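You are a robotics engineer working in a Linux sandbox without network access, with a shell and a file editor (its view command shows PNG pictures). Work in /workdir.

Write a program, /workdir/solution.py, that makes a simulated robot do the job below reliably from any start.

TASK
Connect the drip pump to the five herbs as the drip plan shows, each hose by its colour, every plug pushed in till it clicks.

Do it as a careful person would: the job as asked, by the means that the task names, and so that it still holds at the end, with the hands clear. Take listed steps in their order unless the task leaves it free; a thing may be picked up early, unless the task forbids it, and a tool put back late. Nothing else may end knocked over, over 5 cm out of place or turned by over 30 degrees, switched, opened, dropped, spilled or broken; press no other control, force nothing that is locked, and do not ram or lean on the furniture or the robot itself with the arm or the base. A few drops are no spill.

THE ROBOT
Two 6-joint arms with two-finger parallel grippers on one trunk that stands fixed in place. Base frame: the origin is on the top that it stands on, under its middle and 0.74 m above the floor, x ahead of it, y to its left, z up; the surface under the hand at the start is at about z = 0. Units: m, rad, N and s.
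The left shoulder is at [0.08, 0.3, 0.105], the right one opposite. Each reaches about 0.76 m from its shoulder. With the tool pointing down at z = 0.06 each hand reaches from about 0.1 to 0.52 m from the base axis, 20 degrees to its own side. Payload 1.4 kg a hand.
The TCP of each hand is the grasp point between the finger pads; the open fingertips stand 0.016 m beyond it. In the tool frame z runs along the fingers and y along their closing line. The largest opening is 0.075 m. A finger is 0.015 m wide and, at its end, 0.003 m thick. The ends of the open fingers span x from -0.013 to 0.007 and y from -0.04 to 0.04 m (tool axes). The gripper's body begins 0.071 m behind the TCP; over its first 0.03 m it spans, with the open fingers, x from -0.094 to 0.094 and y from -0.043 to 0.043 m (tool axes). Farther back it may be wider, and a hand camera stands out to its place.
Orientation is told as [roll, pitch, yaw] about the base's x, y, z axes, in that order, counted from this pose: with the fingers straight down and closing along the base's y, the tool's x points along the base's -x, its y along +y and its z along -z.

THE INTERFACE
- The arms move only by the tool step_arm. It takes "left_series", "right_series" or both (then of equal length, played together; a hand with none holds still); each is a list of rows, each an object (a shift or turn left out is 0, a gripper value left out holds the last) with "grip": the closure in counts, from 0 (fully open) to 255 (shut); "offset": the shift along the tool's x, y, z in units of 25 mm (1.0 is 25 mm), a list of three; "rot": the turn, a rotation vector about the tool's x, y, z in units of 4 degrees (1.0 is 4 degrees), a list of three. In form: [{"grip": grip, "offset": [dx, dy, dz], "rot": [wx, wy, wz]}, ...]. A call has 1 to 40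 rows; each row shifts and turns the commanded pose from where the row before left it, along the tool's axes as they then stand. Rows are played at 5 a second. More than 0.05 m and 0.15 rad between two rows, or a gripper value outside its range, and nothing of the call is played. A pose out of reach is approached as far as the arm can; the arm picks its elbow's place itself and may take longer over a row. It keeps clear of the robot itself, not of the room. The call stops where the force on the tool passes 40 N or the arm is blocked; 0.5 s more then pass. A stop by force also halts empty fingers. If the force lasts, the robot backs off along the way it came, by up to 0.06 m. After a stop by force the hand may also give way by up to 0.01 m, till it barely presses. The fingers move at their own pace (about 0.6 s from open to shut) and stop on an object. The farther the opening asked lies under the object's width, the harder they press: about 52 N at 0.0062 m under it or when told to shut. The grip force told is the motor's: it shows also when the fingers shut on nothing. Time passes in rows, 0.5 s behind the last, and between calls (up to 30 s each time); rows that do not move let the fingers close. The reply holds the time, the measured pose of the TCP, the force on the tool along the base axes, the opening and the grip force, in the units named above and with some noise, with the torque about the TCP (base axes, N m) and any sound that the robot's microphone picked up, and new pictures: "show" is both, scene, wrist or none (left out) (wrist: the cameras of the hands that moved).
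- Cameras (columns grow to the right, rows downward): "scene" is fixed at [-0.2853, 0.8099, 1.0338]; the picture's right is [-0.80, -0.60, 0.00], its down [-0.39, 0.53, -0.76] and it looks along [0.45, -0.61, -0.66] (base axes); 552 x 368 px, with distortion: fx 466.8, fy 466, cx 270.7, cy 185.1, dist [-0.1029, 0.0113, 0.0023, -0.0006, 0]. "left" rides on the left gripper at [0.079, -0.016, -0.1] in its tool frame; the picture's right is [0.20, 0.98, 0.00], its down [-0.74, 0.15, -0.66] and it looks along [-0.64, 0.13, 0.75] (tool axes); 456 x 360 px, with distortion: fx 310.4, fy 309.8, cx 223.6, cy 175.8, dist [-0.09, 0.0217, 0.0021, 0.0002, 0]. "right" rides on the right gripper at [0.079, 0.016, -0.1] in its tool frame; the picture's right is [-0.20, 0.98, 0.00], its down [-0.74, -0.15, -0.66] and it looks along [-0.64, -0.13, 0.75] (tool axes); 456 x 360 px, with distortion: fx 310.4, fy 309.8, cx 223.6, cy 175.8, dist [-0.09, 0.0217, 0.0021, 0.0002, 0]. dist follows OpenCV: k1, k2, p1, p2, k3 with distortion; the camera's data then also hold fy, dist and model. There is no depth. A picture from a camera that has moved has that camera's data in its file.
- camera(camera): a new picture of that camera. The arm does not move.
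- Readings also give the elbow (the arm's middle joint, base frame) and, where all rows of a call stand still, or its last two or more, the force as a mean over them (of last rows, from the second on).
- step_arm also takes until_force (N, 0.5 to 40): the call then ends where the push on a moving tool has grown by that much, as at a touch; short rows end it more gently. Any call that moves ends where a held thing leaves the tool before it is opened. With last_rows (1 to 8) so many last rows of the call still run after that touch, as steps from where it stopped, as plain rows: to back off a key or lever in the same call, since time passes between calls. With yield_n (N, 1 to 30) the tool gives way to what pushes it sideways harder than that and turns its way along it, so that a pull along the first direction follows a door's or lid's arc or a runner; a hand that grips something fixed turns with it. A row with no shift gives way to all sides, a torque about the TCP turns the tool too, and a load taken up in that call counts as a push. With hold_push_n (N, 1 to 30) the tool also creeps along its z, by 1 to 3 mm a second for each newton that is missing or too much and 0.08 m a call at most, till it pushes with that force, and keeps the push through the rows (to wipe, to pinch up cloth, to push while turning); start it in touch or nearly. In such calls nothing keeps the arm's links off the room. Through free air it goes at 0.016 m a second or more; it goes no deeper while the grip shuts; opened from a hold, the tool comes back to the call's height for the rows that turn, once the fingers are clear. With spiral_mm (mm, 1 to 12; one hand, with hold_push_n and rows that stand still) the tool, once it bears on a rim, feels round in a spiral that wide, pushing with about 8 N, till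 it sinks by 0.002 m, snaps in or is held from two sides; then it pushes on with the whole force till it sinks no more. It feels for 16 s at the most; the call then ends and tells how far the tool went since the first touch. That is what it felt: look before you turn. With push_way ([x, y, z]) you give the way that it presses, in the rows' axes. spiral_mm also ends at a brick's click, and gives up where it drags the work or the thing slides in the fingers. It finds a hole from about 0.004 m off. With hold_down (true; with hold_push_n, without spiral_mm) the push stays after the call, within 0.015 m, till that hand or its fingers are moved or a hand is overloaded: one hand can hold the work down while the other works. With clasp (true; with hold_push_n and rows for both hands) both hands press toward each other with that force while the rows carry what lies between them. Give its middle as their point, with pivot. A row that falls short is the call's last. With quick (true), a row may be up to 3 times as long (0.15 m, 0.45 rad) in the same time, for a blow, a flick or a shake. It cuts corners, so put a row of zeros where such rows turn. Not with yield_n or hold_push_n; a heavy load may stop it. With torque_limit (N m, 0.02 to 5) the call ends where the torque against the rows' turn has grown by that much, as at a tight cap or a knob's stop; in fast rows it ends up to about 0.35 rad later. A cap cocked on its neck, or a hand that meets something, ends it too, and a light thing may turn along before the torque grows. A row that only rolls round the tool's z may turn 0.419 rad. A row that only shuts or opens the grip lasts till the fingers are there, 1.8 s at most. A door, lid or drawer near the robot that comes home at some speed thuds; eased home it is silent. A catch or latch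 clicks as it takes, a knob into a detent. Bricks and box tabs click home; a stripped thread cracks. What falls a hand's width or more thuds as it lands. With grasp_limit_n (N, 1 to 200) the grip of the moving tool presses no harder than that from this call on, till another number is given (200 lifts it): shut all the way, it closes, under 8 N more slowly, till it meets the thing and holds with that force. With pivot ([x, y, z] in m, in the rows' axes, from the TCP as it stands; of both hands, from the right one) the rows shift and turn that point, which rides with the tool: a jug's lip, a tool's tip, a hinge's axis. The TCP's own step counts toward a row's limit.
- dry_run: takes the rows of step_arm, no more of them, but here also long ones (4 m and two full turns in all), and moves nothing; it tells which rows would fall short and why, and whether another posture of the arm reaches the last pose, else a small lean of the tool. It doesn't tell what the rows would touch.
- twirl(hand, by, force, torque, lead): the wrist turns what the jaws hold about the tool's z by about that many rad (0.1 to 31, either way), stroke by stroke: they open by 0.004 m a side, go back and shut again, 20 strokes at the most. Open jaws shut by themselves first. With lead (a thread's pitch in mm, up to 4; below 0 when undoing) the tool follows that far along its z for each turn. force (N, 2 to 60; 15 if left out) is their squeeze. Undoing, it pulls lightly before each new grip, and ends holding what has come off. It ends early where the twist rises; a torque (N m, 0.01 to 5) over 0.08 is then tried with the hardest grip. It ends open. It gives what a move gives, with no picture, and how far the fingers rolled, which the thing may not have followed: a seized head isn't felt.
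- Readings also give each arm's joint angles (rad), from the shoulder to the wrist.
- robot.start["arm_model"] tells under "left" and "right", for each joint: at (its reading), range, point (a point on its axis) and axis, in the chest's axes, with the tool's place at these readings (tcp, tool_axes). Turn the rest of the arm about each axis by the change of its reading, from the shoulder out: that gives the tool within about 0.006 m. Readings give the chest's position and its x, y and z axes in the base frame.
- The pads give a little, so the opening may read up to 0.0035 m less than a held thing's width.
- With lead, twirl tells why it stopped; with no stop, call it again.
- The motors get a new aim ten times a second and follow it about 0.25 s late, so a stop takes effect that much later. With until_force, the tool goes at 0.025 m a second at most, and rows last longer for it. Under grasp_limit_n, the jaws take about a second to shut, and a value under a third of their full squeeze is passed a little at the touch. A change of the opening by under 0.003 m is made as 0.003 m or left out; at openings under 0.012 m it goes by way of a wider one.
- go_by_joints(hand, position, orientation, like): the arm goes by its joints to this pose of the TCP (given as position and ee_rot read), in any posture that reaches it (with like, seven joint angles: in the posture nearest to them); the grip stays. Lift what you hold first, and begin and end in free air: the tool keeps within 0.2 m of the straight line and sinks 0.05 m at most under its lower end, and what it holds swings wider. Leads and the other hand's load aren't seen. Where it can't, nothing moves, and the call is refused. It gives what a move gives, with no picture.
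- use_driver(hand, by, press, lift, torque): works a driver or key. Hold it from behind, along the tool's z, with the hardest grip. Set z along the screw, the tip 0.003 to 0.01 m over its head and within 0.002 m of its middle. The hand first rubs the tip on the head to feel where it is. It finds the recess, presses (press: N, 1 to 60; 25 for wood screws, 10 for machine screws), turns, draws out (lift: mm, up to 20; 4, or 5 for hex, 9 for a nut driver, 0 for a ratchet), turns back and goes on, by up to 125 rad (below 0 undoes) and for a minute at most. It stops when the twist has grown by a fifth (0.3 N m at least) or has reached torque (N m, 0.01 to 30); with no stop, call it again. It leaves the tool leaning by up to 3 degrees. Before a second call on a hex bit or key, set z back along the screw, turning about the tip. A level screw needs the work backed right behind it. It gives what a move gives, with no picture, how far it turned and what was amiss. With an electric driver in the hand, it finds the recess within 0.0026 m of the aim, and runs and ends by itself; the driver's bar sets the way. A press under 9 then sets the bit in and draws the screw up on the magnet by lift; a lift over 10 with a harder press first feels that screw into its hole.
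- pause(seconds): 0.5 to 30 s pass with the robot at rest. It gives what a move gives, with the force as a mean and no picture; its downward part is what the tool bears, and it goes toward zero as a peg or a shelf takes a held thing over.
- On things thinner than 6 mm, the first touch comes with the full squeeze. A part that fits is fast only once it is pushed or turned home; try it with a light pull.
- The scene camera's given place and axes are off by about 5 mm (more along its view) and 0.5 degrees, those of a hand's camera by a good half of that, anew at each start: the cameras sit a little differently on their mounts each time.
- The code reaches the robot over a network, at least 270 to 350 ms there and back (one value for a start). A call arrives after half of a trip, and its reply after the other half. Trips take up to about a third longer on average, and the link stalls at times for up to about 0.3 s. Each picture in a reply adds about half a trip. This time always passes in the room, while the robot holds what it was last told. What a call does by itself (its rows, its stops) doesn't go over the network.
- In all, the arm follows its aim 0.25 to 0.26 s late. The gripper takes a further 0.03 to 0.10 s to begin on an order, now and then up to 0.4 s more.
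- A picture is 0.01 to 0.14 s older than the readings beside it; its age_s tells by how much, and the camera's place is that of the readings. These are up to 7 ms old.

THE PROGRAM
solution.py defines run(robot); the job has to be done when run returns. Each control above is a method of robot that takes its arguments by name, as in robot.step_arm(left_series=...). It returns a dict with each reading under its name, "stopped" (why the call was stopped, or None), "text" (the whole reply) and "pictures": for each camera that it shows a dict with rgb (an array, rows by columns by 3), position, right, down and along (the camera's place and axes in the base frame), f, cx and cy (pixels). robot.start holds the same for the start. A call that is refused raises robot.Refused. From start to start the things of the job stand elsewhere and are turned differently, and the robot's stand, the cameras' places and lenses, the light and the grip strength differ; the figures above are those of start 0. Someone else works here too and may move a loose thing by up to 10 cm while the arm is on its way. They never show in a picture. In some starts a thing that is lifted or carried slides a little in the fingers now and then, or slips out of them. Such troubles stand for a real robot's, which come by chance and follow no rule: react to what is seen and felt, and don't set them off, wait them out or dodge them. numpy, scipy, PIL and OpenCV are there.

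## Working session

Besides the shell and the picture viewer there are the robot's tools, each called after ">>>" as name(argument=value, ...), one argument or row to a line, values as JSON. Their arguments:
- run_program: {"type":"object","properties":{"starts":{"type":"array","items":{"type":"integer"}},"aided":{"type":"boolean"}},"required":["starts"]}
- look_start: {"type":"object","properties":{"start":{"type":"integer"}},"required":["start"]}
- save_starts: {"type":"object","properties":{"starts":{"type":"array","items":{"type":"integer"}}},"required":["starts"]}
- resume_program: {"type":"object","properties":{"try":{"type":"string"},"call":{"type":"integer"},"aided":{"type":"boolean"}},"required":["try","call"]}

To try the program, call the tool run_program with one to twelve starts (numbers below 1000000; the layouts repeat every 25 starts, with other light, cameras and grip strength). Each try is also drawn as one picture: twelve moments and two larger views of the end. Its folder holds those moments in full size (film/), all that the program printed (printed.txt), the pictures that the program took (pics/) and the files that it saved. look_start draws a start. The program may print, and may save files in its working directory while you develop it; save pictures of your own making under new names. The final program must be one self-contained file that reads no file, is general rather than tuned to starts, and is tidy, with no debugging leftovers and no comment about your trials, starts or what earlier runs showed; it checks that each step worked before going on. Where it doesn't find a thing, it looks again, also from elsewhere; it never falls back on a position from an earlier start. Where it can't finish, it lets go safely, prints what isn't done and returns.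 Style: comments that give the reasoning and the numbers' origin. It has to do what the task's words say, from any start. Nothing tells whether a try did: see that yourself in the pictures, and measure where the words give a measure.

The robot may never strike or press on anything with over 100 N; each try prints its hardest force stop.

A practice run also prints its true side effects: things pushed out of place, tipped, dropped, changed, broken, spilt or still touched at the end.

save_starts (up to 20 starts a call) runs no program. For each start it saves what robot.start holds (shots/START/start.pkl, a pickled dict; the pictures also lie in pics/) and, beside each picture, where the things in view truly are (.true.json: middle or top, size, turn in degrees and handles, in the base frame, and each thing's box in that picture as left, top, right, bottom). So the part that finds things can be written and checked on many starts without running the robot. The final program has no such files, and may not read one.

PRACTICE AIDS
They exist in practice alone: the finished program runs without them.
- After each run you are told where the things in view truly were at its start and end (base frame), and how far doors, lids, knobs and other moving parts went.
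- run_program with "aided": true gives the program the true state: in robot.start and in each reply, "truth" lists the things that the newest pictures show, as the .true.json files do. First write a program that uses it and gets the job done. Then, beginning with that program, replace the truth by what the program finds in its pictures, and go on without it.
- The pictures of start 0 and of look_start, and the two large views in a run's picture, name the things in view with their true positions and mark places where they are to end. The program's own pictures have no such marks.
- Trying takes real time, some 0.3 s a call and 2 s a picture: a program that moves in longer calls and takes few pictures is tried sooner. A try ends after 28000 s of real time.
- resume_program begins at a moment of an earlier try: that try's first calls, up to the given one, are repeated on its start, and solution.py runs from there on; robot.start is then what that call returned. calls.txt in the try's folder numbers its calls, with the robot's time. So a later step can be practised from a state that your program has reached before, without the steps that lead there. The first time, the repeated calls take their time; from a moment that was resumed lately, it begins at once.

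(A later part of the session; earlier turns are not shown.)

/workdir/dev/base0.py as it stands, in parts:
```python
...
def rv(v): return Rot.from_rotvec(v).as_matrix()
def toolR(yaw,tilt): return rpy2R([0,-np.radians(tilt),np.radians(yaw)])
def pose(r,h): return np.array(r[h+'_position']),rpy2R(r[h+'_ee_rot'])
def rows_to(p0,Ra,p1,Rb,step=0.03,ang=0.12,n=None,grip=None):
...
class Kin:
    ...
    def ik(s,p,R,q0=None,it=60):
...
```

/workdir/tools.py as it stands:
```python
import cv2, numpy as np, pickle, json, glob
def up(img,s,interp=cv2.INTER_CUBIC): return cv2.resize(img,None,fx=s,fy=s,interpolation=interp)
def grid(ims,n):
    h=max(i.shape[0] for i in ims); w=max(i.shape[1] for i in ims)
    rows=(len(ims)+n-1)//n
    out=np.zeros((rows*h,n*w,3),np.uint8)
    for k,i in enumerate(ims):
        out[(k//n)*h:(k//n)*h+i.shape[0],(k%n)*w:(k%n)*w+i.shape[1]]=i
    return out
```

>>> run_program(
  starts=[3],
  aided=true,
)

```text
start 3: the program ran to its end; ended at 42 s after 17 calls; force stops 0; side effects: none; picture: runs/004_start3/film.png
truly, at the start (base frame, m): blue hose middle [0.289, 0.034, 0.004]; blue plug middle [0.293, 0.268, 0.008], turned 60.0 degrees; blue plug middle [0.286, -0.201, 0.008], turned 47.0 degrees; yellow hose middle [0.181, 0.044, 0.004]; yellow plug middle [0.225, 0.275, 0.008], turned 21.0 degrees; yellow plug middle [0.139, -0.187, 0.008], turned 39.0 degrees; red hose middle [0.348, 0.067, 0.006]; red plug middle [0.381, 0.297, 0.008], turned 125.0 degrees; red plug middle [0.265, -0.148, 0.008], turned -124.0 degrees; white hose middle [0.21, -0.152, 0.004]; white plug middle [0.226, 0.082, 0.008], turned 11.0 degrees; white plug middle [0.194, -0.386, 0.008], turned 5.0 degrees; green hose middle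 [0.338, -0.1, 0.004]; green plug middle [0.374, -0.332, 0.008], turned 45.0 degrees
truly, at the end (base frame, m): blue hose middle [0.289, 0.034, 0.004]; blue plug middle [0.293, 0.268, 0.008], turned 60.0 degrees; yellow hose middle [0.181, 0.044, 0.004]; yellow plug middle [0.225, 0.275, 0.008], turned 21.0 degrees; red hose middle [0.348, 0.067, 0.006]; red plug middle [0.381, 0.297, 0.008], turned 125.0 degrees; white hose middle [0.21, -0.152, 0.004]; white plug middle [0.226, 0.082, 0.008], turned 11.0 degrees; white plug middle [0.194, -0.386, 0.008], turned 5.0 degrees; green hose middle [0.338, -0.1, 0.004]; green plug middle [0.326, 0.133, 0.008], turned 22.0 degrees; green plug middle [0.374, -0.332, 0.008], turned 45.0 degrees
None
b left t 7.6 err [-3.  -1.6 -1.9] [ 0.15  0.78 -0.55] [2.7, 0.2, 1.0] None
b right t 7.6 err [-4.  -1.3 -0.8] [-0.    0.26  0.63] [0.9, -0.3, 1.4] None
c left t 10.9 err [0.1 0.  0.6] [-0.45  0.09 -0.54] [-1.9, 3.7, -2.2] None
c right t 10.9 err [ 0.3 -0.6  0. ] [-0.25 -0.08 -0.77] [-0.6, 1.2, -3.9] None
d left t 13.3 err [-1.8  2.6  0.7] [ 0.25 -0.14  0.37] [-2.8, 2.7, 0.0] None
e left t 16.5 err [-1.  -1.  -2.5] [-0.06  0.81 -0.5 ] [1.0, 2.9, -1.8] None
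f left t 20.6 err [ 0.6 -0.4  0.6] [-0.19 -0.3   0.44] [-3.2, 3.4, -3.2] None
g left t 24.7 err [-2.8  0.3  0.7] [0.1  0.49 0.57] [1.7, -0.3, 2.9] None
g right t 24.7 err [-1.3 -1.2 -1. ] [0.25 0.26 0.54] [-3.1, -4.8, -2.1] None
h right t 27.3 err [ 0.  -1.4 -0.5] [-0.45  0.09 -0.54] [2.8, 3.9, 0.4] None
i right t 30.5 err [-3.2  2.6 -2.8] [0.35 0.53 0.71] [0.7, -2.7, -2.1] None
j right t 34.1 err [-2.4 23.5  0. ] [ 0.42 -2.04 -5.82] [-2.5, 1.4, -2.8] None
time: 36.1
left_position: [0.1974, 0.3501, 0.1507]
left_ee_rot: [0.002, -0.517, 0.009]
left_ft_force: [-0.1, 0.3, 2.6]
left_ft_torque: [0.02, 0.05, 0.06]
left_finger_gap: 0.0749
left_grasp_force: 0.0
left_joint angles: [-0.489, -0.77, 0.0, 2.224, 1.22, 1.342, -0.424]
left_elbow: [-0.0851, 0.2229, 0.2949]
right_position: [0.2435, -0.2981, 0.149]
right_ee_rot: [-0.003, -0.47, 0.068]
right_ft_force: [1.7, -0.3, 2.4]
right_ft_torque: [0.02, 0.08, 0.06]
right_finger_gap: 0.0749
right_grasp_force: 0.1
right_joint angles: [0.0, -0.607, 0.0, 2.173, 1.107, 1.543, -0.061]
right_elbow: [-0.071, -0.2998, 0.322]
chest position: [-0.0, -0.0, 0.1049]
chest axes: [[1.0, 0.0, 0.0], [0.0, 1.0, 0.0], [0.0, 0.0, 1.0]]
time: 37.6
left_position: [0.1974, 0.3501, 0.1507]
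left_ee_rot: [0.002, -0.517, 0.009]
left_ft_force: [0.6, 0.1, 1.5]
left_mean force: [0.88, 0.31, 2.2]
left_ft_torque: [0.0, 0.07, 0.08]
left_finger_gap: 0.0749
left_grasp_force: 0.0
left_joint angles: [-0.487, -0.77, 0.0, 2.224, 1.22, 1.342, -0.424]
left_elbow: [-0.0851, 0.2229, 0.2949]
right_position: [0.2488, -0.3, 0.1499]
right_ee_rot: [0.002, -0.496, 0.005]
right_ft_force: [0.8, -0.2, 1.2]
right_mean force: [1.16, -0.33, 2.19]
right_ft_torque: [-0.05, 0.05, 0.02]
right_finger_gap: 0.0
right_grasp_force: 40.5
right_joint angles: [-0.003, -0.611, 0.0, 2.178, 1.079, 1.564, -0.007]
right_elbow: [-0.0719, -0.2989, 0.3211]
right joints allow a turn about the tool's z of: [2.269, -2.269]
chest position: [-0.0, -0.0, 0.1049]
chest axes: [[1.0, 0.0, 0.0], [0.0, 1.0, 0.0], [0.0, 0.0, 1.0]]
0.0161
0.028
0.0458
```

```bash
cd /workdir; ls runs/004_start3 runs/004_start3/pics | head -40; head -50 runs/004_start3/printed.txt; cat runs/004_start3/calls.txt | cut -c1-150; python3 -c "
from tools import *
fs=sorted(glob.glob('runs/004_start3/pics/*_left.png')+glob.glob('runs/004_start3/pics/*_right.png'))
print(fs)
ims=[]
for f in fs[2:22]:
    im=cv2.imread(f); cv2.putText(im,f.split('/')[-1],(5,350),0,.6,(0,255,255),1); ims.append(im)
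cv2.imwrite('tmp/a.png',grid(ims,4))"
```

```text
runs/004_start3:
calls.txt
film
film.png
log.pkl
pics
printed.txt
solution.py

runs/004_start3/pics:
000_left.json
000_left.png
000_right.json
000_right.png
000_scene.json
000_scene.png
001_left.json
001_left.png
001_right.json
001_right.png
001_scene.json
001_scene.png
003_left.json
003_left.png
003_right.json
003_right.png
003_scene.json
003_scene.png
004_left.json
004_left.png
004_right.json
004_right.png
004_scene.json
004_scene.png
005_left.json
005_left.png
005_right.json
005_right.png
005_scene.json
005_scene.png
back left t 2.1 err [ 0.3 -0.3 -0.2] [-0.28 -0.03 -0.45] [3.5, 0.1, 2.8] None
back right t 2.1 err [-0.4  2.9 -0.9] [ 0.51  0.37 -0.31] [3.6, 2.0, 1.8] None
time: 2.1
left_position: [0.2703, 0.2697, 0.1598]
left_ee_rot: [-0.005, -0.175, -0.007]
left_ft_force: [3.5, 0.1, 2.8]
left_mean force: [1.61, 0.75, 1.77]
left_ft_torque: [-0.01, 0.03, -0.05]
left_finger_gap: 0.0749
left_grasp_force: 0.2
left_joint angles: [0.131, -0.209, 0.0, 1.859, 1.319, 1.587, 0.12]
left_elbow: [0.025, 0.3051, 0.3632]
right_position: [0.2696, -0.2671, 0.1591]
right_ee_rot: [0.009, -0.168, -0.007]
right_ft_force: [3.6, 2.0, 1.8]
right_mean force: [1.9, 1.08, 1.78]
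right_ft_torque: [0.07, 0.06, -0.08]
right_finger_gap: 0.0749
right_grasp_force: 0.0
right_joint angles: [0.138, -0.206, 0.0, 1.859, 1.321, 1.587, 0.143]
right_elbow: [0.0262, -0.305, 0.3631]
left joints allow a turn about the tool's z of: [2.269, -2.094]
right joints allow a turn about the tool's z of: [2.094, -2.443]
chest position: [-0.0, -0.0, 0.1049]
chest axes: [[1.0, 0.0, 0.0], [0.0, 1.0, 0.0], [0.0, 0.0, 1.0]]
{'stopped': None, 'text': 'every row is in reach', 'every row is in reach': '', 'truth': [{'name': 'blue hose', 'centre': [0.289, 0.034, 0.004], 'corners': [[0.287, -0.179, 0.008], [0.292, 0.247, 0.008], [0.292, 0.247, 0.008], [0.287, -0.179, 0.008]], 'top_z': 0.008}, {'name': 'blue plug', 'centre': [0.293, 0.268, 0.008], 'size': [0.016, 0.016, 0.047], 'yaw': 60.0, 'tilt': 90, 'foot_top_z': [0.0, 0.016]}, {'name': 'blue plug', 'centre': [0.286, -0.201, 0.008], 'size': [0.016, 0.016, 0.047], 'yaw': 47.0, 'tilt': 90, 'foot_top_z': [0.0, 0.016]}, {'name': 'yellow hose', 'centre': [0.181, 0.044, 0.004], 'corners': [[0.221, 0.253, 0.008], [0.221, 0.253, 0.008], [0.143, -0.165, 0.008], [0.143, -0.165, 0.008]], 'top_z': 0.008}, {'name': 'yellow plug', 'centre': [0.225, 0.275, 0.008], 'size': [0.016, 0.016, 0.047], 'yaw': 21.0, 'tilt': 90, 'foot_top_z': [0.0, 0.016]}, {'name': 'yellow plug', 'centre': [0.139, -0.187, 0.008], 'size': [0.016, 0.016, 0.047], 'yaw': 39.0, 'tilt': 90, 'foot_top_z': [0.0, 0.016]}, {'name': 'red hose', 'centre': [0.348, 0.067, 0.006], 'corners': [[0.379, 0.276, 0.008], [0.379, 0.276, 0.008], [0.277, -0.13, 0.009], [0.277, -0.13, 0.009]], 'top_z': 0.01}, {'name': 'red plug', 'centre': [0.381, 0.297, 0.008], 'size': [0.016, 0.016, 0.047], 'yaw': 125.0, 'tilt': 90, 'foot_top_z': [0.0, 0.016]}, {'name': 'white hose', 'centre': [0.21, -0.152,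 0.004], 'corners': [[0.224, 0.06, 0.008], [0.224, 0.06, 0.008], [0.195, -0.365, 0.008], [0.195, -0.365, 0.008]], 'top_z': 0.008}, {'name': 'white plug', 'centre': [0.194, -0.386, 0.008], 'size': [0.016, 0.016, 0.047], 'yaw': 5.0, 'tilt': 90, 'foot_top_z': [0.0, 0.016]}, {'name': 'green hose', 'centre': [0.338, -0.1, 0.004], 'corners': [[0.37, -0.311, 0.008], [0.325, 0.112, 0.008], [0.325, 0.112, 0.008], [0.37, -0.311, 0.008]], 'top_z': 0.008}, {'name': 'green plug', 'centre': [0.326, 0.133, 0.008], 'size': [0.016, 0.016, 0.047], 'yaw': 22.0, 'tilt': 90, 'foot_top_z': [0.0, 0.016]}, {'name': 'green plug', 'centre': [0.374, -0.332, 0.008], 'size': [0.016, 0.016, 0.047], 'yaw': 45.0, 'tilt': 90, 'foot_top_z': [0.0, 0.016]}], 'pictures': {}}
a left t 5.0 err [-1.7  1.4  0.8] [0.16 0.48 0.3 ] [1.9, -1.0, 3.1] None
a right t 5.0 err [-2.2 -0.3 -0.3] [-0.36  0.42 -0.57] [1.3, 2.1, 2.4] None
b left t 7.6 err [-3.  -1.6 -1.9] [ 0.15  0.78 -0.55] [2.7, 0.2, 1.0] None
b right t 7.6 err [-4.  -1.3 -0.8] [-0.    0.26  0.63] [0.9, -0.3, 1.4] None
c left t 10.9 err [0.1 0.  0.6] [-0.45  0.09 -0.54] [-1.9, 3.7, -2.2] None
c right t 10.9 err [ 0.3 -0.6  0. ] [-0.25 -0.08 -0.77] [-0.6, 1.2, -3.9] None
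d left t 13.3 err [-1.8  2.6  0.7] [ 0.25 -0.14  0.37] [-2.8, 2.7, 0.0] None
e left t 16.5 err [-1.  -1.  -2.5] [-0.06  0.81 -0.5 ] [1.0, 2.9, -1.8] None
f left t 20.6 err [ 0.6 -0.4  0.6] [-0.19 -0.3   0.44] [-3.2, 3.4, -3.2] None
g left t 24.7 err [-2.8  0.3  0.7] [0.1  0.49 0.57] [1.7, -0.3, 2.9] None
g right t 24.7 err [-1.3 -1.2 -1. ] [0.25 0.26 0.54] [-3.1, -4.8, -2.1] None
h right t 27.3 err [ 0.  -1.4 -0.5] [-0.45  0.09 -0.54] [2.8, 3.9, 0.4] None
i right t 30.5 err [-3.2  2.6 -2.8] [0.35 0.53 0.71] [0.7, -2.7, -2.1] None
j right t 34.1 err [-2.4 23.5  0. ] [ 0.42 -2.04 -5.82] [-2.5, 1.4, -2.8] None
time: 36.1
left_position: [0.1974, 0.3501, 0.1507]
left_ee_rot: [0.002, -0.517, 0.009]
left_ft_force: [-0.1, 0.3, 2.6]
left_ft_torque: [0.02, 0.05, 0.06]
left_finger_gap: 0.0749
left_grasp_force: 0.0
left_joint angles: [-0.489, -0.77, 0.0, 2.224, 1.22, 1.342, -0.424]
left_elbow: [-0.0851, 0.2229, 0.2949]
right_position: [0.2435, -0.2981, 0.149]
1 2.1 s step_arm
2 3.1 s dry_run
3 5.0 s step_arm
4 7.6 s step_arm
5 10.9 s step_arm
6 13.3 s step_arm
7 16.5 s step_arm
8 20.6 s step_arm
9 24.7 s step_arm
10 27.3 s step_arm
11 30.5 s step_arm
12 34.1 s step_arm
13 36.1 s go_by_joints
14 37.6 s step_arm
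15 39.0 s step_arm
16 40.3 s step_arm
17 41.8 s step_arm
['runs/004_start3/pics/000_left.png', 'runs/004_start3/pics/000_right.png', 'runs/004_start3/pics/001_left.png', 'runs/004_start3/pics/001_right.png', 'runs/004_start3/pics/003_left.png', 'runs/004_start3/pics/003_right.png', 'runs/004_start3/pics/004_left.png', 'runs/004_start3/pics/004_right.png', 'runs/004_start3/pics/005_left.png', 'runs/004_start3/pics/005_right.png', 'runs/004_start3/pics/006_left.png', 'runs/004_start3/pics/007_left.png', 'runs/004_start3/pics/008_left.png', 'runs/004_start3/pics/009_left.png', 'runs/004_start3/pics/009_right.png', 'runs/004_start3/pics/010_right.png', 'runs/004_start3/pics/011_right.png', 'runs/004_start3/pics/012_right.png', 'runs/004_start3/pics/014_right.png', 'runs/004_start3/pics/015_right.png', 'runs/004_start3/pics/016_right.png', 'runs/004_start3/pics/018_right.png']
```

View /workdir/tmp/a.png

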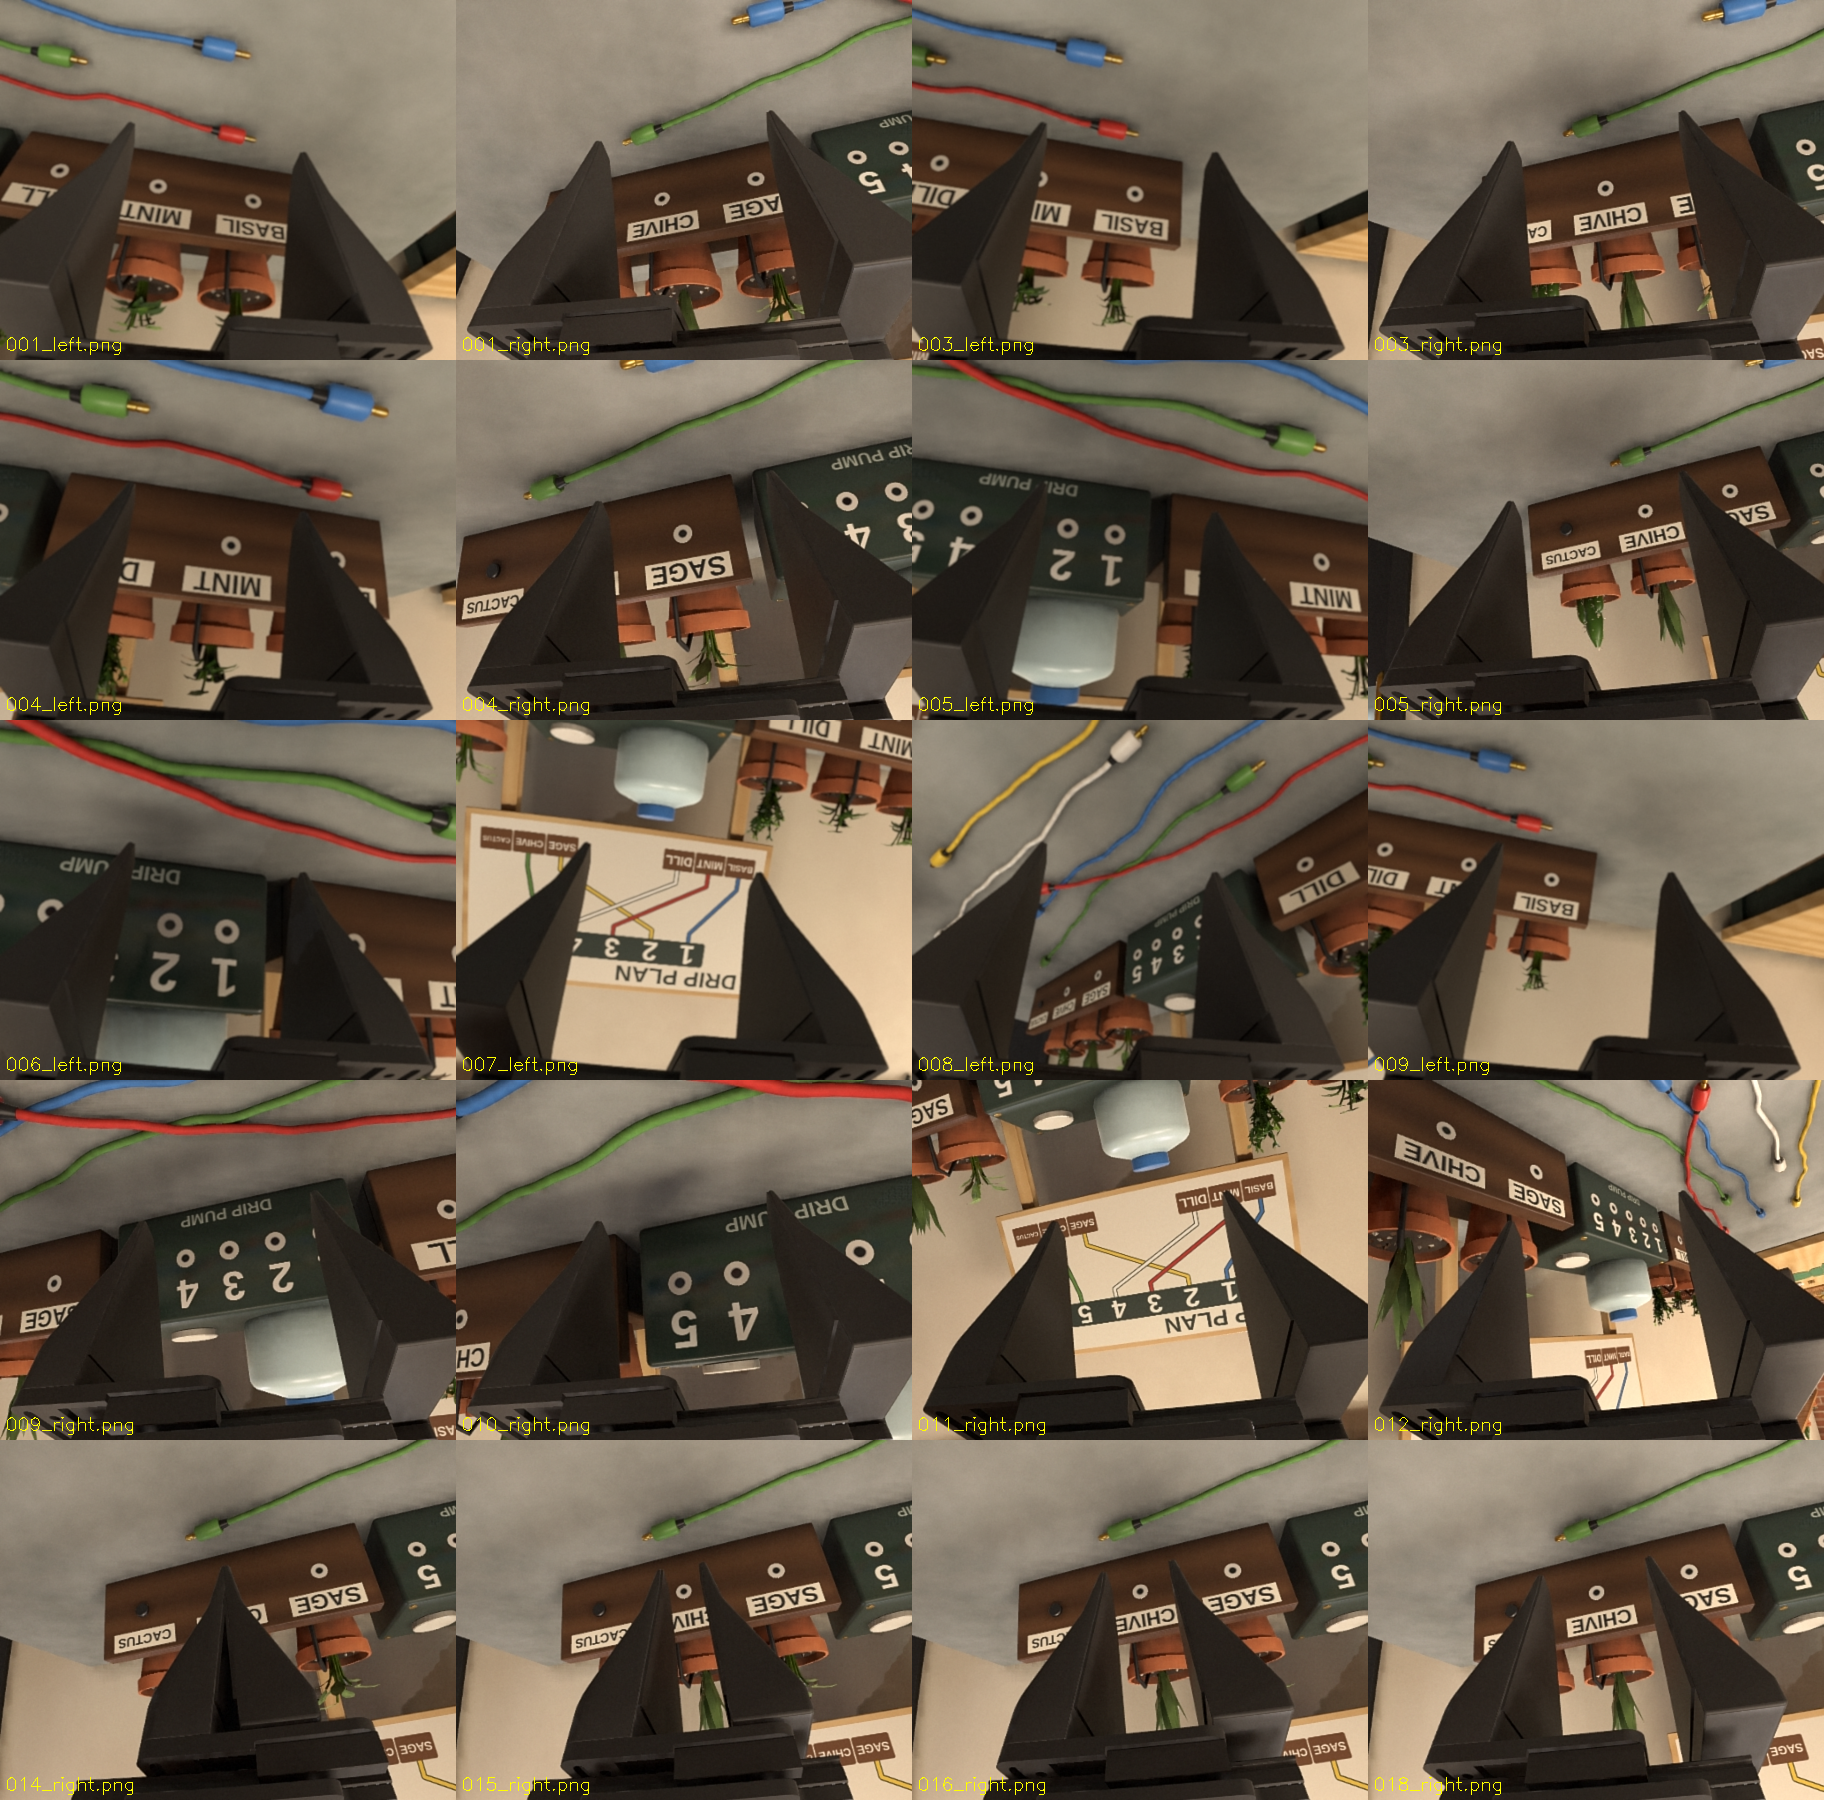

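View /workdir/runs/004_start3/film.png

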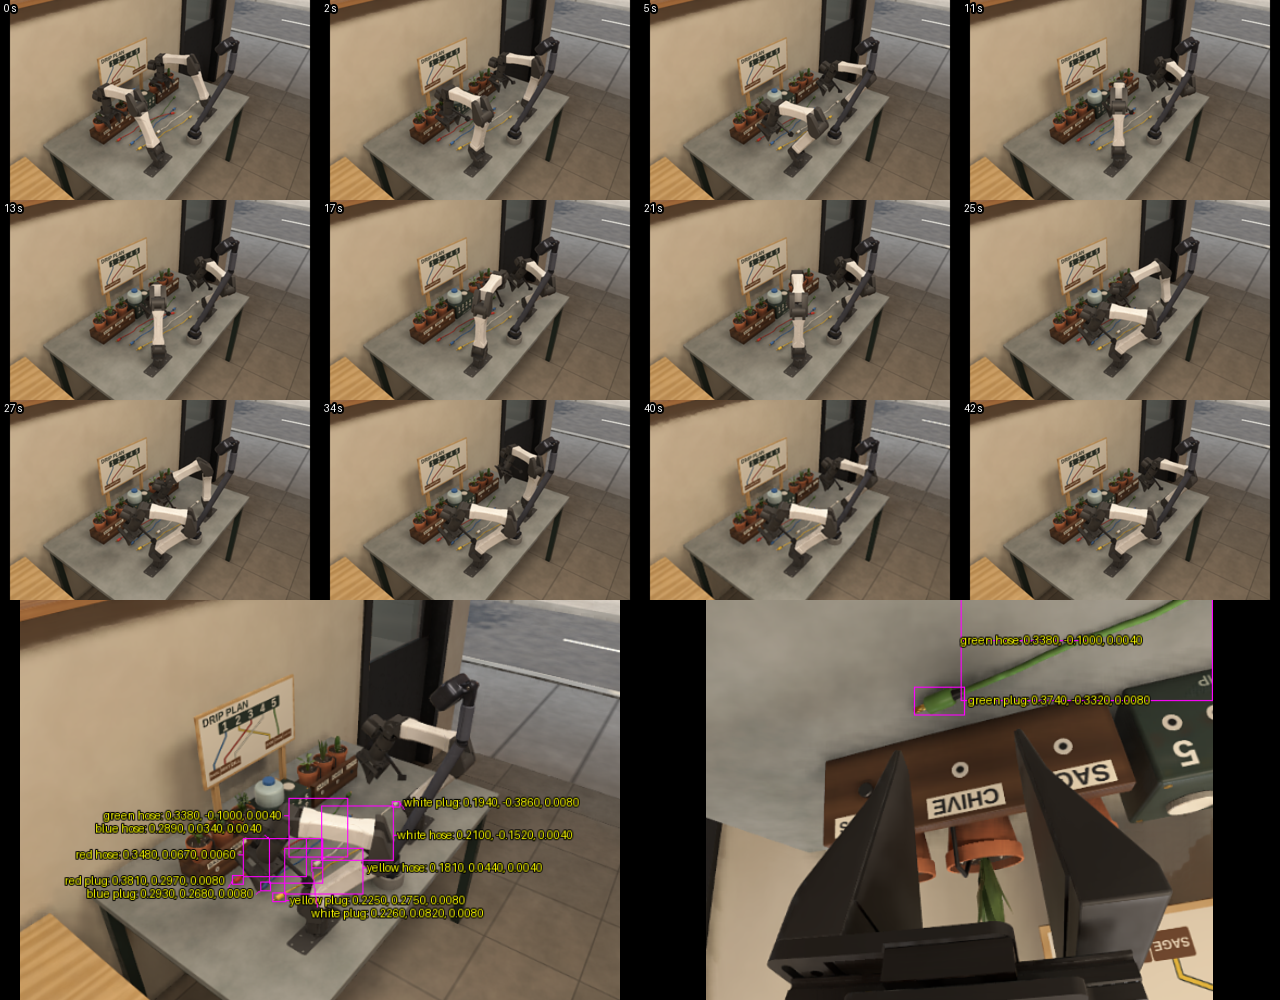

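```bash
cd /workdir; cat > dev/cam0.py <<'EOF'
import numpy as np, cv2
class Cam:
    def __init__(s,pic):
        s.rgb=pic['rgb']; s.p=np.array(pic['position'],float)
        R=np.array([pic['right'],pic['down'],pic['along']],float).T
        u,_,vt=np.linalg.svd(R); s.R=u@vt
        s.K=np.array([[pic['f'],0,pic['cx']],[0,pic['fy'],pic['cy']],[0,0,1.]]); s.d=np.array(pic['dist'],float)
    def proj(s,P,p=None,R=None):
        p=s.p if p is None else p; R=s.R if R is None else R
        c=(np.atleast_2d(P)-p)@R
        x=c[:,0]/c[:,2]; y=c[:,1]/c[:,2]; r2=np.minimum(x*x+y*y,3)
        k1,k2,p1,p2,k3=s.d; f=1+k1*r2+k2*r2**2+k3*r2**3
        u=np.c_[s.K[0,0]*(x*f+2*p1*x*y+p2*(r2+2*x*x))+s.K[0,2],s.K[1,1]*(y*f+p1*(r2+2*y*y)+2*p2*x*y)+s.K[1,2]]
        u[c[:,2]<=0]=-1e4
        return u
    def ray(s,uv):
        n=cv2.undistortPoints(np.asarray(uv,float).reshape(-1,1,2),s.K,s.d).reshape(-1,2)
        d=np.c_[n,np.ones(len(n))]@s.R.T
        return d/np.linalg.norm(d,axis=1)[:,None]
    def onz(s,uv,z):
        d=s.ray(uv); return s.p+d*((z-s.p[2])/d[:,2])[:,None]
def rings(rgb):
    g=cv2.GaussianBlur(rgb.astype(np.float32).mean(2),(0,0),0.6)
    out=[]
    for th in (45,55,70,85,105,130):
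        m=(g>th).astype(np.uint8)
        cs,hi=cv2.findContours(m,cv2.RETR_CCOMP,cv2.CHAIN_APPROX_NONE)
        for i,c in enumerate(cs):
            if hi[0][i][3]>=0 or hi[0][i][2]<0 or len(c)<15 or len(c)>200: continue
            (x,y),(a,b),an=cv2.fitEllipse(c)
            ar=cv2.contourArea(c)
            if abs(ar/(np.pi*a*b/4)-1)>0.06 or a/b<0.4: continue
            h=cs[hi[0][i][2]].reshape(-1,2).mean(0)
            if np.hypot(h[0]-x,h[1]-y)>0.15*b: continue
            out.append((x,y,a+1,b+1))
    res=[]
    for o in out:
        for r in res:
            if np.hypot(r[0][0]-o[0],r[0][1]-o[1])<3: r.append(o);break
        else: res.append([o])
    return [np.median(r,0) for r in res]
EOF
cat > tmp/ba.py <<'EOF'
from dev.base0 import *
from dev.cam0 import *
from scipy.optimize import least_squares
np.set_printoptions(precision=4,suppress=True,linewidth=150)
st,log=pickle.load(open('runs/004_start3/log.pkl','rb'))
print(log[2][2]['truth'][1], log[2][2]['pictures']['left'].keys())
for tag,cmd,r in log[:12]:
    for h,pic in r['pictures'].items():
        if h=='scene': continue
        c=Cam(pic)
        for o in rings(c.rgb):
            d=c.ray(o[:2])[0]
            P=c.p+d*((0.43-c.p[0])/d[0])
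            print(tag,h,np.round(o,1),P)
EOF
python3 tmp/ba.py
```

```text
{'name': 'blue plug', 'centre': [0.293, 0.268, 0.008], 'size': [0.016, 0.016, 0.047], 'yaw': 60.0, 'tilt': 90, 'foot_top_z': [0.0, 0.016]} dict_keys(['position', 'right', 'down', 'along', 'f', 'cx', 'cy', 'fy', 'dist', 'model', 'age_s', 'rgb'])
back right [205.6 198.5  13.   16.8] [ 0.43   -0.3149  0.0571]
back right [299.5 178.5  14.2  17.8] [ 0.43   -0.2171  0.0506]
back right [400.6 156.8  14.2  20.4] [ 0.43   -0.1135  0.0438]
back right [442.2 147.8  13.9  21.3] [ 0.43   -0.0702  0.0409]
back left [252.7 200.9  13.7  16.9] [0.43   0.3256 0.0621]
back left [157.7 185.9  14.9  18. ] [0.43   0.2278 0.061 ]
back left [ 59.3 170.4  13.9  19.1] [0.43   0.1303 0.0602]
a right [237.1 188.   15.4  17. ] [ 0.43   -0.3164  0.056 ]
a right [437.4 146.7  16.3  20.6] [ 0.43   -0.1123  0.0435]
a left [222.5 193.6  16.3  17.4] [0.43   0.3295 0.0622]
a left [ 27.3 162.8  16.   19.2] [0.43   0.1335 0.0607]
b right [226.3 173.3  18.6  20.1] [ 0.43   -0.2158  0.0538]
b right [390.5 141.   19.5  22.9] [ 0.43   -0.074   0.0471]
b right [439.9 131.4  19.4  23.8] [ 0.43   -0.0314  0.0451]
b left [230.6 185.4  19.1  20.5] [0.43   0.2222 0.0624]
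c right [449.1 109.8  14.2  15.8] [ 0.43   -0.1129  0.0353]
c right [277.  150.7  14.2  15.3] [ 0.43   -0.3191  0.0527]
c right [361.5 130.6  14.2  16.4] [ 0.43   -0.2177  0.0443]
c left [202.5 174.3  19.9  20.7] [0.43   0.0179 0.0615]
c left [155.4 168.1  20.   21.7] [ 0.43   -0.0219  0.0627]
c left [ 58.9 155.5  19.8  23.2] [ 0.43   -0.1012  0.065 ]
c left [ 10.5 149.1  19.4  23.5] [ 0.43   -0.1408  0.0661]
c left [409.  201.7  15.1  19.5] [0.43   0.2178 0.0555]
d left [226.5 211.1  24.1  25.4] [0.43   0.0199 0.0599]
d left [169.6 204.8  24.7  25.6] [ 0.43   -0.0199  0.061 ]
d left [172.7 156.5  14.4  14.7] [ 0.43   -0.0231  0.0256]
f left [392.9 144.1  14.   18.5] [0.43   0.1195 0.0587]
f left [264.8 213.2   9.8  13.3] [ 0.43   -0.0593  0.0628]
f left [225.1 234.2   7.9  12.3] [ 0.43   -0.1385  0.0648]
f left [243.9 224.2   8.1  13. ] [ 0.43   -0.0989  0.0637]
g right [ 53.9 203.1  13.9  18.3] [ 0.43   -0.2027  0.0575]
g right [185.3 178.   17.7  19.8] [ 0.43   -0.0723  0.0533]
g right [228.8 169.9  18.8  20.4] [ 0.43   -0.0332  0.0521]
g right [274.8 161.1  19.5  21.2] [0.43   0.0068 0.0507]
g right [446.9 128.7  19.4  21.9] [0.43   0.1529 0.0456]
g right [265.5 124.3  12.1  12.5] [0.43   0.0043 0.0145]
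g left [183.1 159.2  14.5  15.6] [0.43   0.3339 0.0583]
g left [100.3 144.2  14.2  16. ] [0.43   0.2347 0.0562]
g left [ 16.5 129.2  13.9  16.7] [0.43   0.1358 0.054 ]
h right [223.6 202.6  23.1  24.7] [ 0.43   -0.1168  0.0521]
h right [  4.9 238.4  12.5  22.4] [ 0.43   -0.2992  0.0574]
h right [280.3 193.   24.9  25.9] [ 0.43   -0.0771  0.0509]
h right [403.6 171.6  24.8  29.6] [0.43   0.0057 0.0483]
h right [383.7 123.5  14.8  17. ] [0.43   0.0023 0.0115]
j right [77.7 50.3 14.6 22.7] [ 0.43   -0.3263  0.0639]
j right [227.  119.2   8.3  14.3] [ 0.43   -0.1143  0.0444]
j right [167.9  91.5  10.9  17.4] [ 0.43   -0.2242  0.0544]
j right [260.6 135.2   6.7  12.7] [ 0.43   -0.0204  0.0357]
j right [245.  127.8   7.2  13.2] [ 0.43   -0.0681  0.0403]
j right [274.4 141.8   5.5  11. ] [0.43   0.029  0.0312]
shut right [318.8 130.3  15.3  17.7] [ 0.43   -0.2198  0.0504]
shut right [416.4 108.9  15.2  18.8] [ 0.43   -0.1162  0.0433]
```

```bash
cd /workdir; python3 -c "
from tools import *
a=cv2.imread('runs/004_start3/pics/004_left.png')
b=cv2.imread('runs/004_start3/pics/005_left.png')
c=cv2.imread('runs/004_start3/pics/008_left.png')
d=cv2.imread('runs/004_start3/pics/010_right.png')
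cv2.imwrite('tmp/a.png',grid([up(a[10:80,290:400],7),up(a[10:80,50:160],7),up(c[0:70,160:270],7),up(d[165:235,195:305],7)],2))
"; python3 -c "
import pickle
st,log=pickle.load(open('/workdir/runs/004_start3/log.pkl','rb'))
for t in log[2][2]['truth']: print(t)
"
```

```text
{'name': 'blue hose', 'centre': [0.289, 0.034, 0.004], 'corners': [[0.287, -0.179, 0.008], [0.292, 0.247, 0.008], [0.292, 0.247, 0.008], [0.287, -0.179, 0.008]], 'top_z': 0.008}
{'name': 'blue plug', 'centre': [0.293, 0.268, 0.008], 'size': [0.016, 0.016, 0.047], 'yaw': 60.0, 'tilt': 90, 'foot_top_z': [0.0, 0.016]}
{'name': 'blue plug', 'centre': [0.286, -0.201, 0.008], 'size': [0.016, 0.016, 0.047], 'yaw': 47.0, 'tilt': 90, 'foot_top_z': [0.0, 0.016]}
{'name': 'yellow hose', 'centre': [0.181, 0.044, 0.004], 'corners': [[0.221, 0.253, 0.008], [0.221, 0.253, 0.008], [0.143, -0.165, 0.008], [0.143, -0.165, 0.008]], 'top_z': 0.008}
{'name': 'yellow plug', 'centre': [0.225, 0.275, 0.008], 'size': [0.016, 0.016, 0.047], 'yaw': 21.0, 'tilt': 90, 'foot_top_z': [0.0, 0.016]}
{'name': 'yellow plug', 'centre': [0.139, -0.187, 0.008], 'size': [0.016, 0.016, 0.047], 'yaw': 39.0, 'tilt': 90, 'foot_top_z': [0.0, 0.016]}
{'name': 'red hose', 'centre': [0.348, 0.067, 0.006], 'corners': [[0.379, 0.276, 0.008], [0.379, 0.276, 0.008], [0.277, -0.13, 0.009], [0.277, -0.13, 0.009]], 'top_z': 0.01}
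{'name': 'red plug', 'centre': [0.381, 0.297, 0.008], 'size': [0.016, 0.016, 0.047], 'yaw': 125.0, 'tilt': 90, 'foot_top_z': [0.0, 0.016]}
{'name': 'white hose', 'centre': [0.21, -0.152, 0.004], 'corners': [[0.224, 0.06, 0.008], [0.224, 0.06, 0.008], [0.195, -0.365, 0.008], [0.195, -0.365, 0.008]], 'top_z': 0.008}
{'name': 'white plug', 'centre': [0.194, -0.386, 0.008], 'size': [0.016, 0.016, 0.047], 'yaw': 5.0, 'tilt': 90, 'foot_top_z': [0.0, 0.016]}
{'name': 'green hose', 'centre': [0.338, -0.1, 0.004], 'corners': [[0.37, -0.311, 0.008], [0.325, 0.112, 0.008], [0.325, 0.112, 0.008], [0.37, -0.311, 0.008]], 'top_z': 0.008}
{'name': 'green plug', 'centre': [0.326, 0.133, 0.008], 'size': [0.016, 0.016, 0.047], 'yaw': 22.0, 'tilt': 90, 'foot_top_z': [0.0, 0.016]}
{'name': 'green plug', 'centre': [0.374, -0.332, 0.008], 'size': [0.016, 0.016, 0.047], 'yaw': 45.0, 'tilt': 90, 'foot_top_z': [0.0, 0.016]}
```

View /workdir/tmp/a.png

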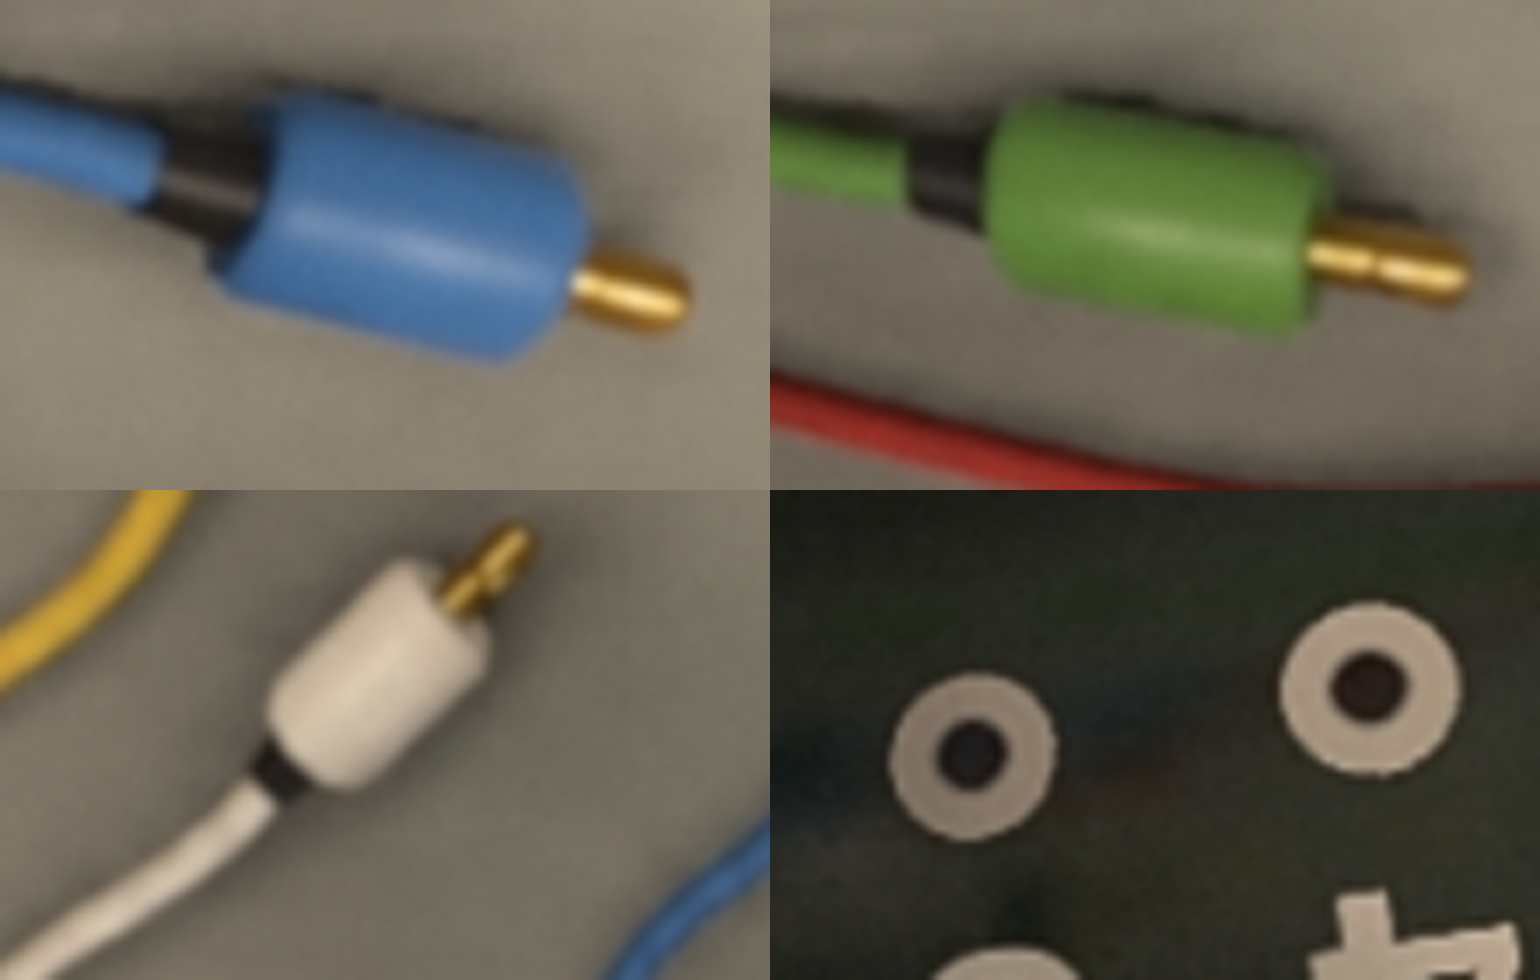

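```bash
cd /workdir; cat > dev/e2.py <<'EOF'

def run(robot):
    log=[]
    r=robot.start
    cmd={h:pose(r,h) for h in ('left','right')}
    K={h:Kin(r,h) for h in cmd}
    rng=np.random.default_rng(1)
    def go(tag,show='wrist',grip=None,**tg):
        nonlocal r
        n=max(len(rows_to(*cmd[h],np.array(p),R)) for h,(p,R) in tg.items())
        kw={h+'_series':rows_to(*cmd[h],np.array(p),R,n=n,grip=grip)+[{},{}] for h,(p,R) in tg.items()}
        r=robot.step_arm(show=show,**kw)
        for h,(p,R) in tg.items():
            cmd[h]=(np.array(p),R)
            pp,RR=pose(r,h)
            if np.linalg.norm(pp-p)>0.007 or r['stopped']:
                print(tag,h,p,'t',r['time'],'err',np.round((pp-p)*1000,1),r['stopped'],r['text'][-200:]); cmd[h]=(pp,RR)
        log.append((tag,dict(cmd),r))
    go('back',left=((.27,.27,.16),toolR(0,10)),right=((.27,-.27,.16),toolR(0,10)),show='none')
    park={'left':((.2,.42,.16),toolR(40,25)),'right':((.2,-.42,.16),toolR(-40,25))}
    go('park',show='both',grip=255,**park)
    for h,s in (('left',1),('right',-1)):
        q=np.array(r[h+'_joint angles'])[K[h].idx]
        n=0
        while n<22:
            p=np.array([rng.uniform(.15,.33),s*rng.uniform(-.1,.38),rng.uniform(.07,.22)])
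            R=toolR(s*rng.uniform(-70,45),rng.uniform(0,25))
            cam=p+R@[.079,0,-.1]; al=R@[-.65,0,.76]; hit=cam-al*cam[2]/al[2]
            if abs(hit[1])>.3 or hit[0]<.3: continue
            ok=True; qq=q
            w=Rot.from_matrix(cmd[h][1].T@R).as_rotvec()
            for t in np.linspace(.2,1,5):
                qq,e=K[h].ik(cmd[h][0]+t*(p-cmd[h][0]),cmd[h][1]@rv(w*t),qq)
                if e>1e-3 or (t==1 and (np.minimum(qq-K[h].rng[:,0],K[h].rng[:,1]-qq).min()<.06 or qq[2]<.5)): ok=False;break
            if not ok: continue
            q=qq;n+=1
            go(h,**{h:(p,R)})
        go('x',show='none',**{h:((.25,.25*s,.14),toolR(0,20))})
        go('x',show='none',**{h:park[h]})
    go('x',left=((.28,.13,.14),toolR(-90,30)),right=((.28,-.12,.1),toolR(0,30)),show='both')
    pickle.dump((robot.start,log),open('log.pkl','wb'))
EOF
cat dev/base0.py dev/e2.py > solution.py
```

```text
(no output)
```

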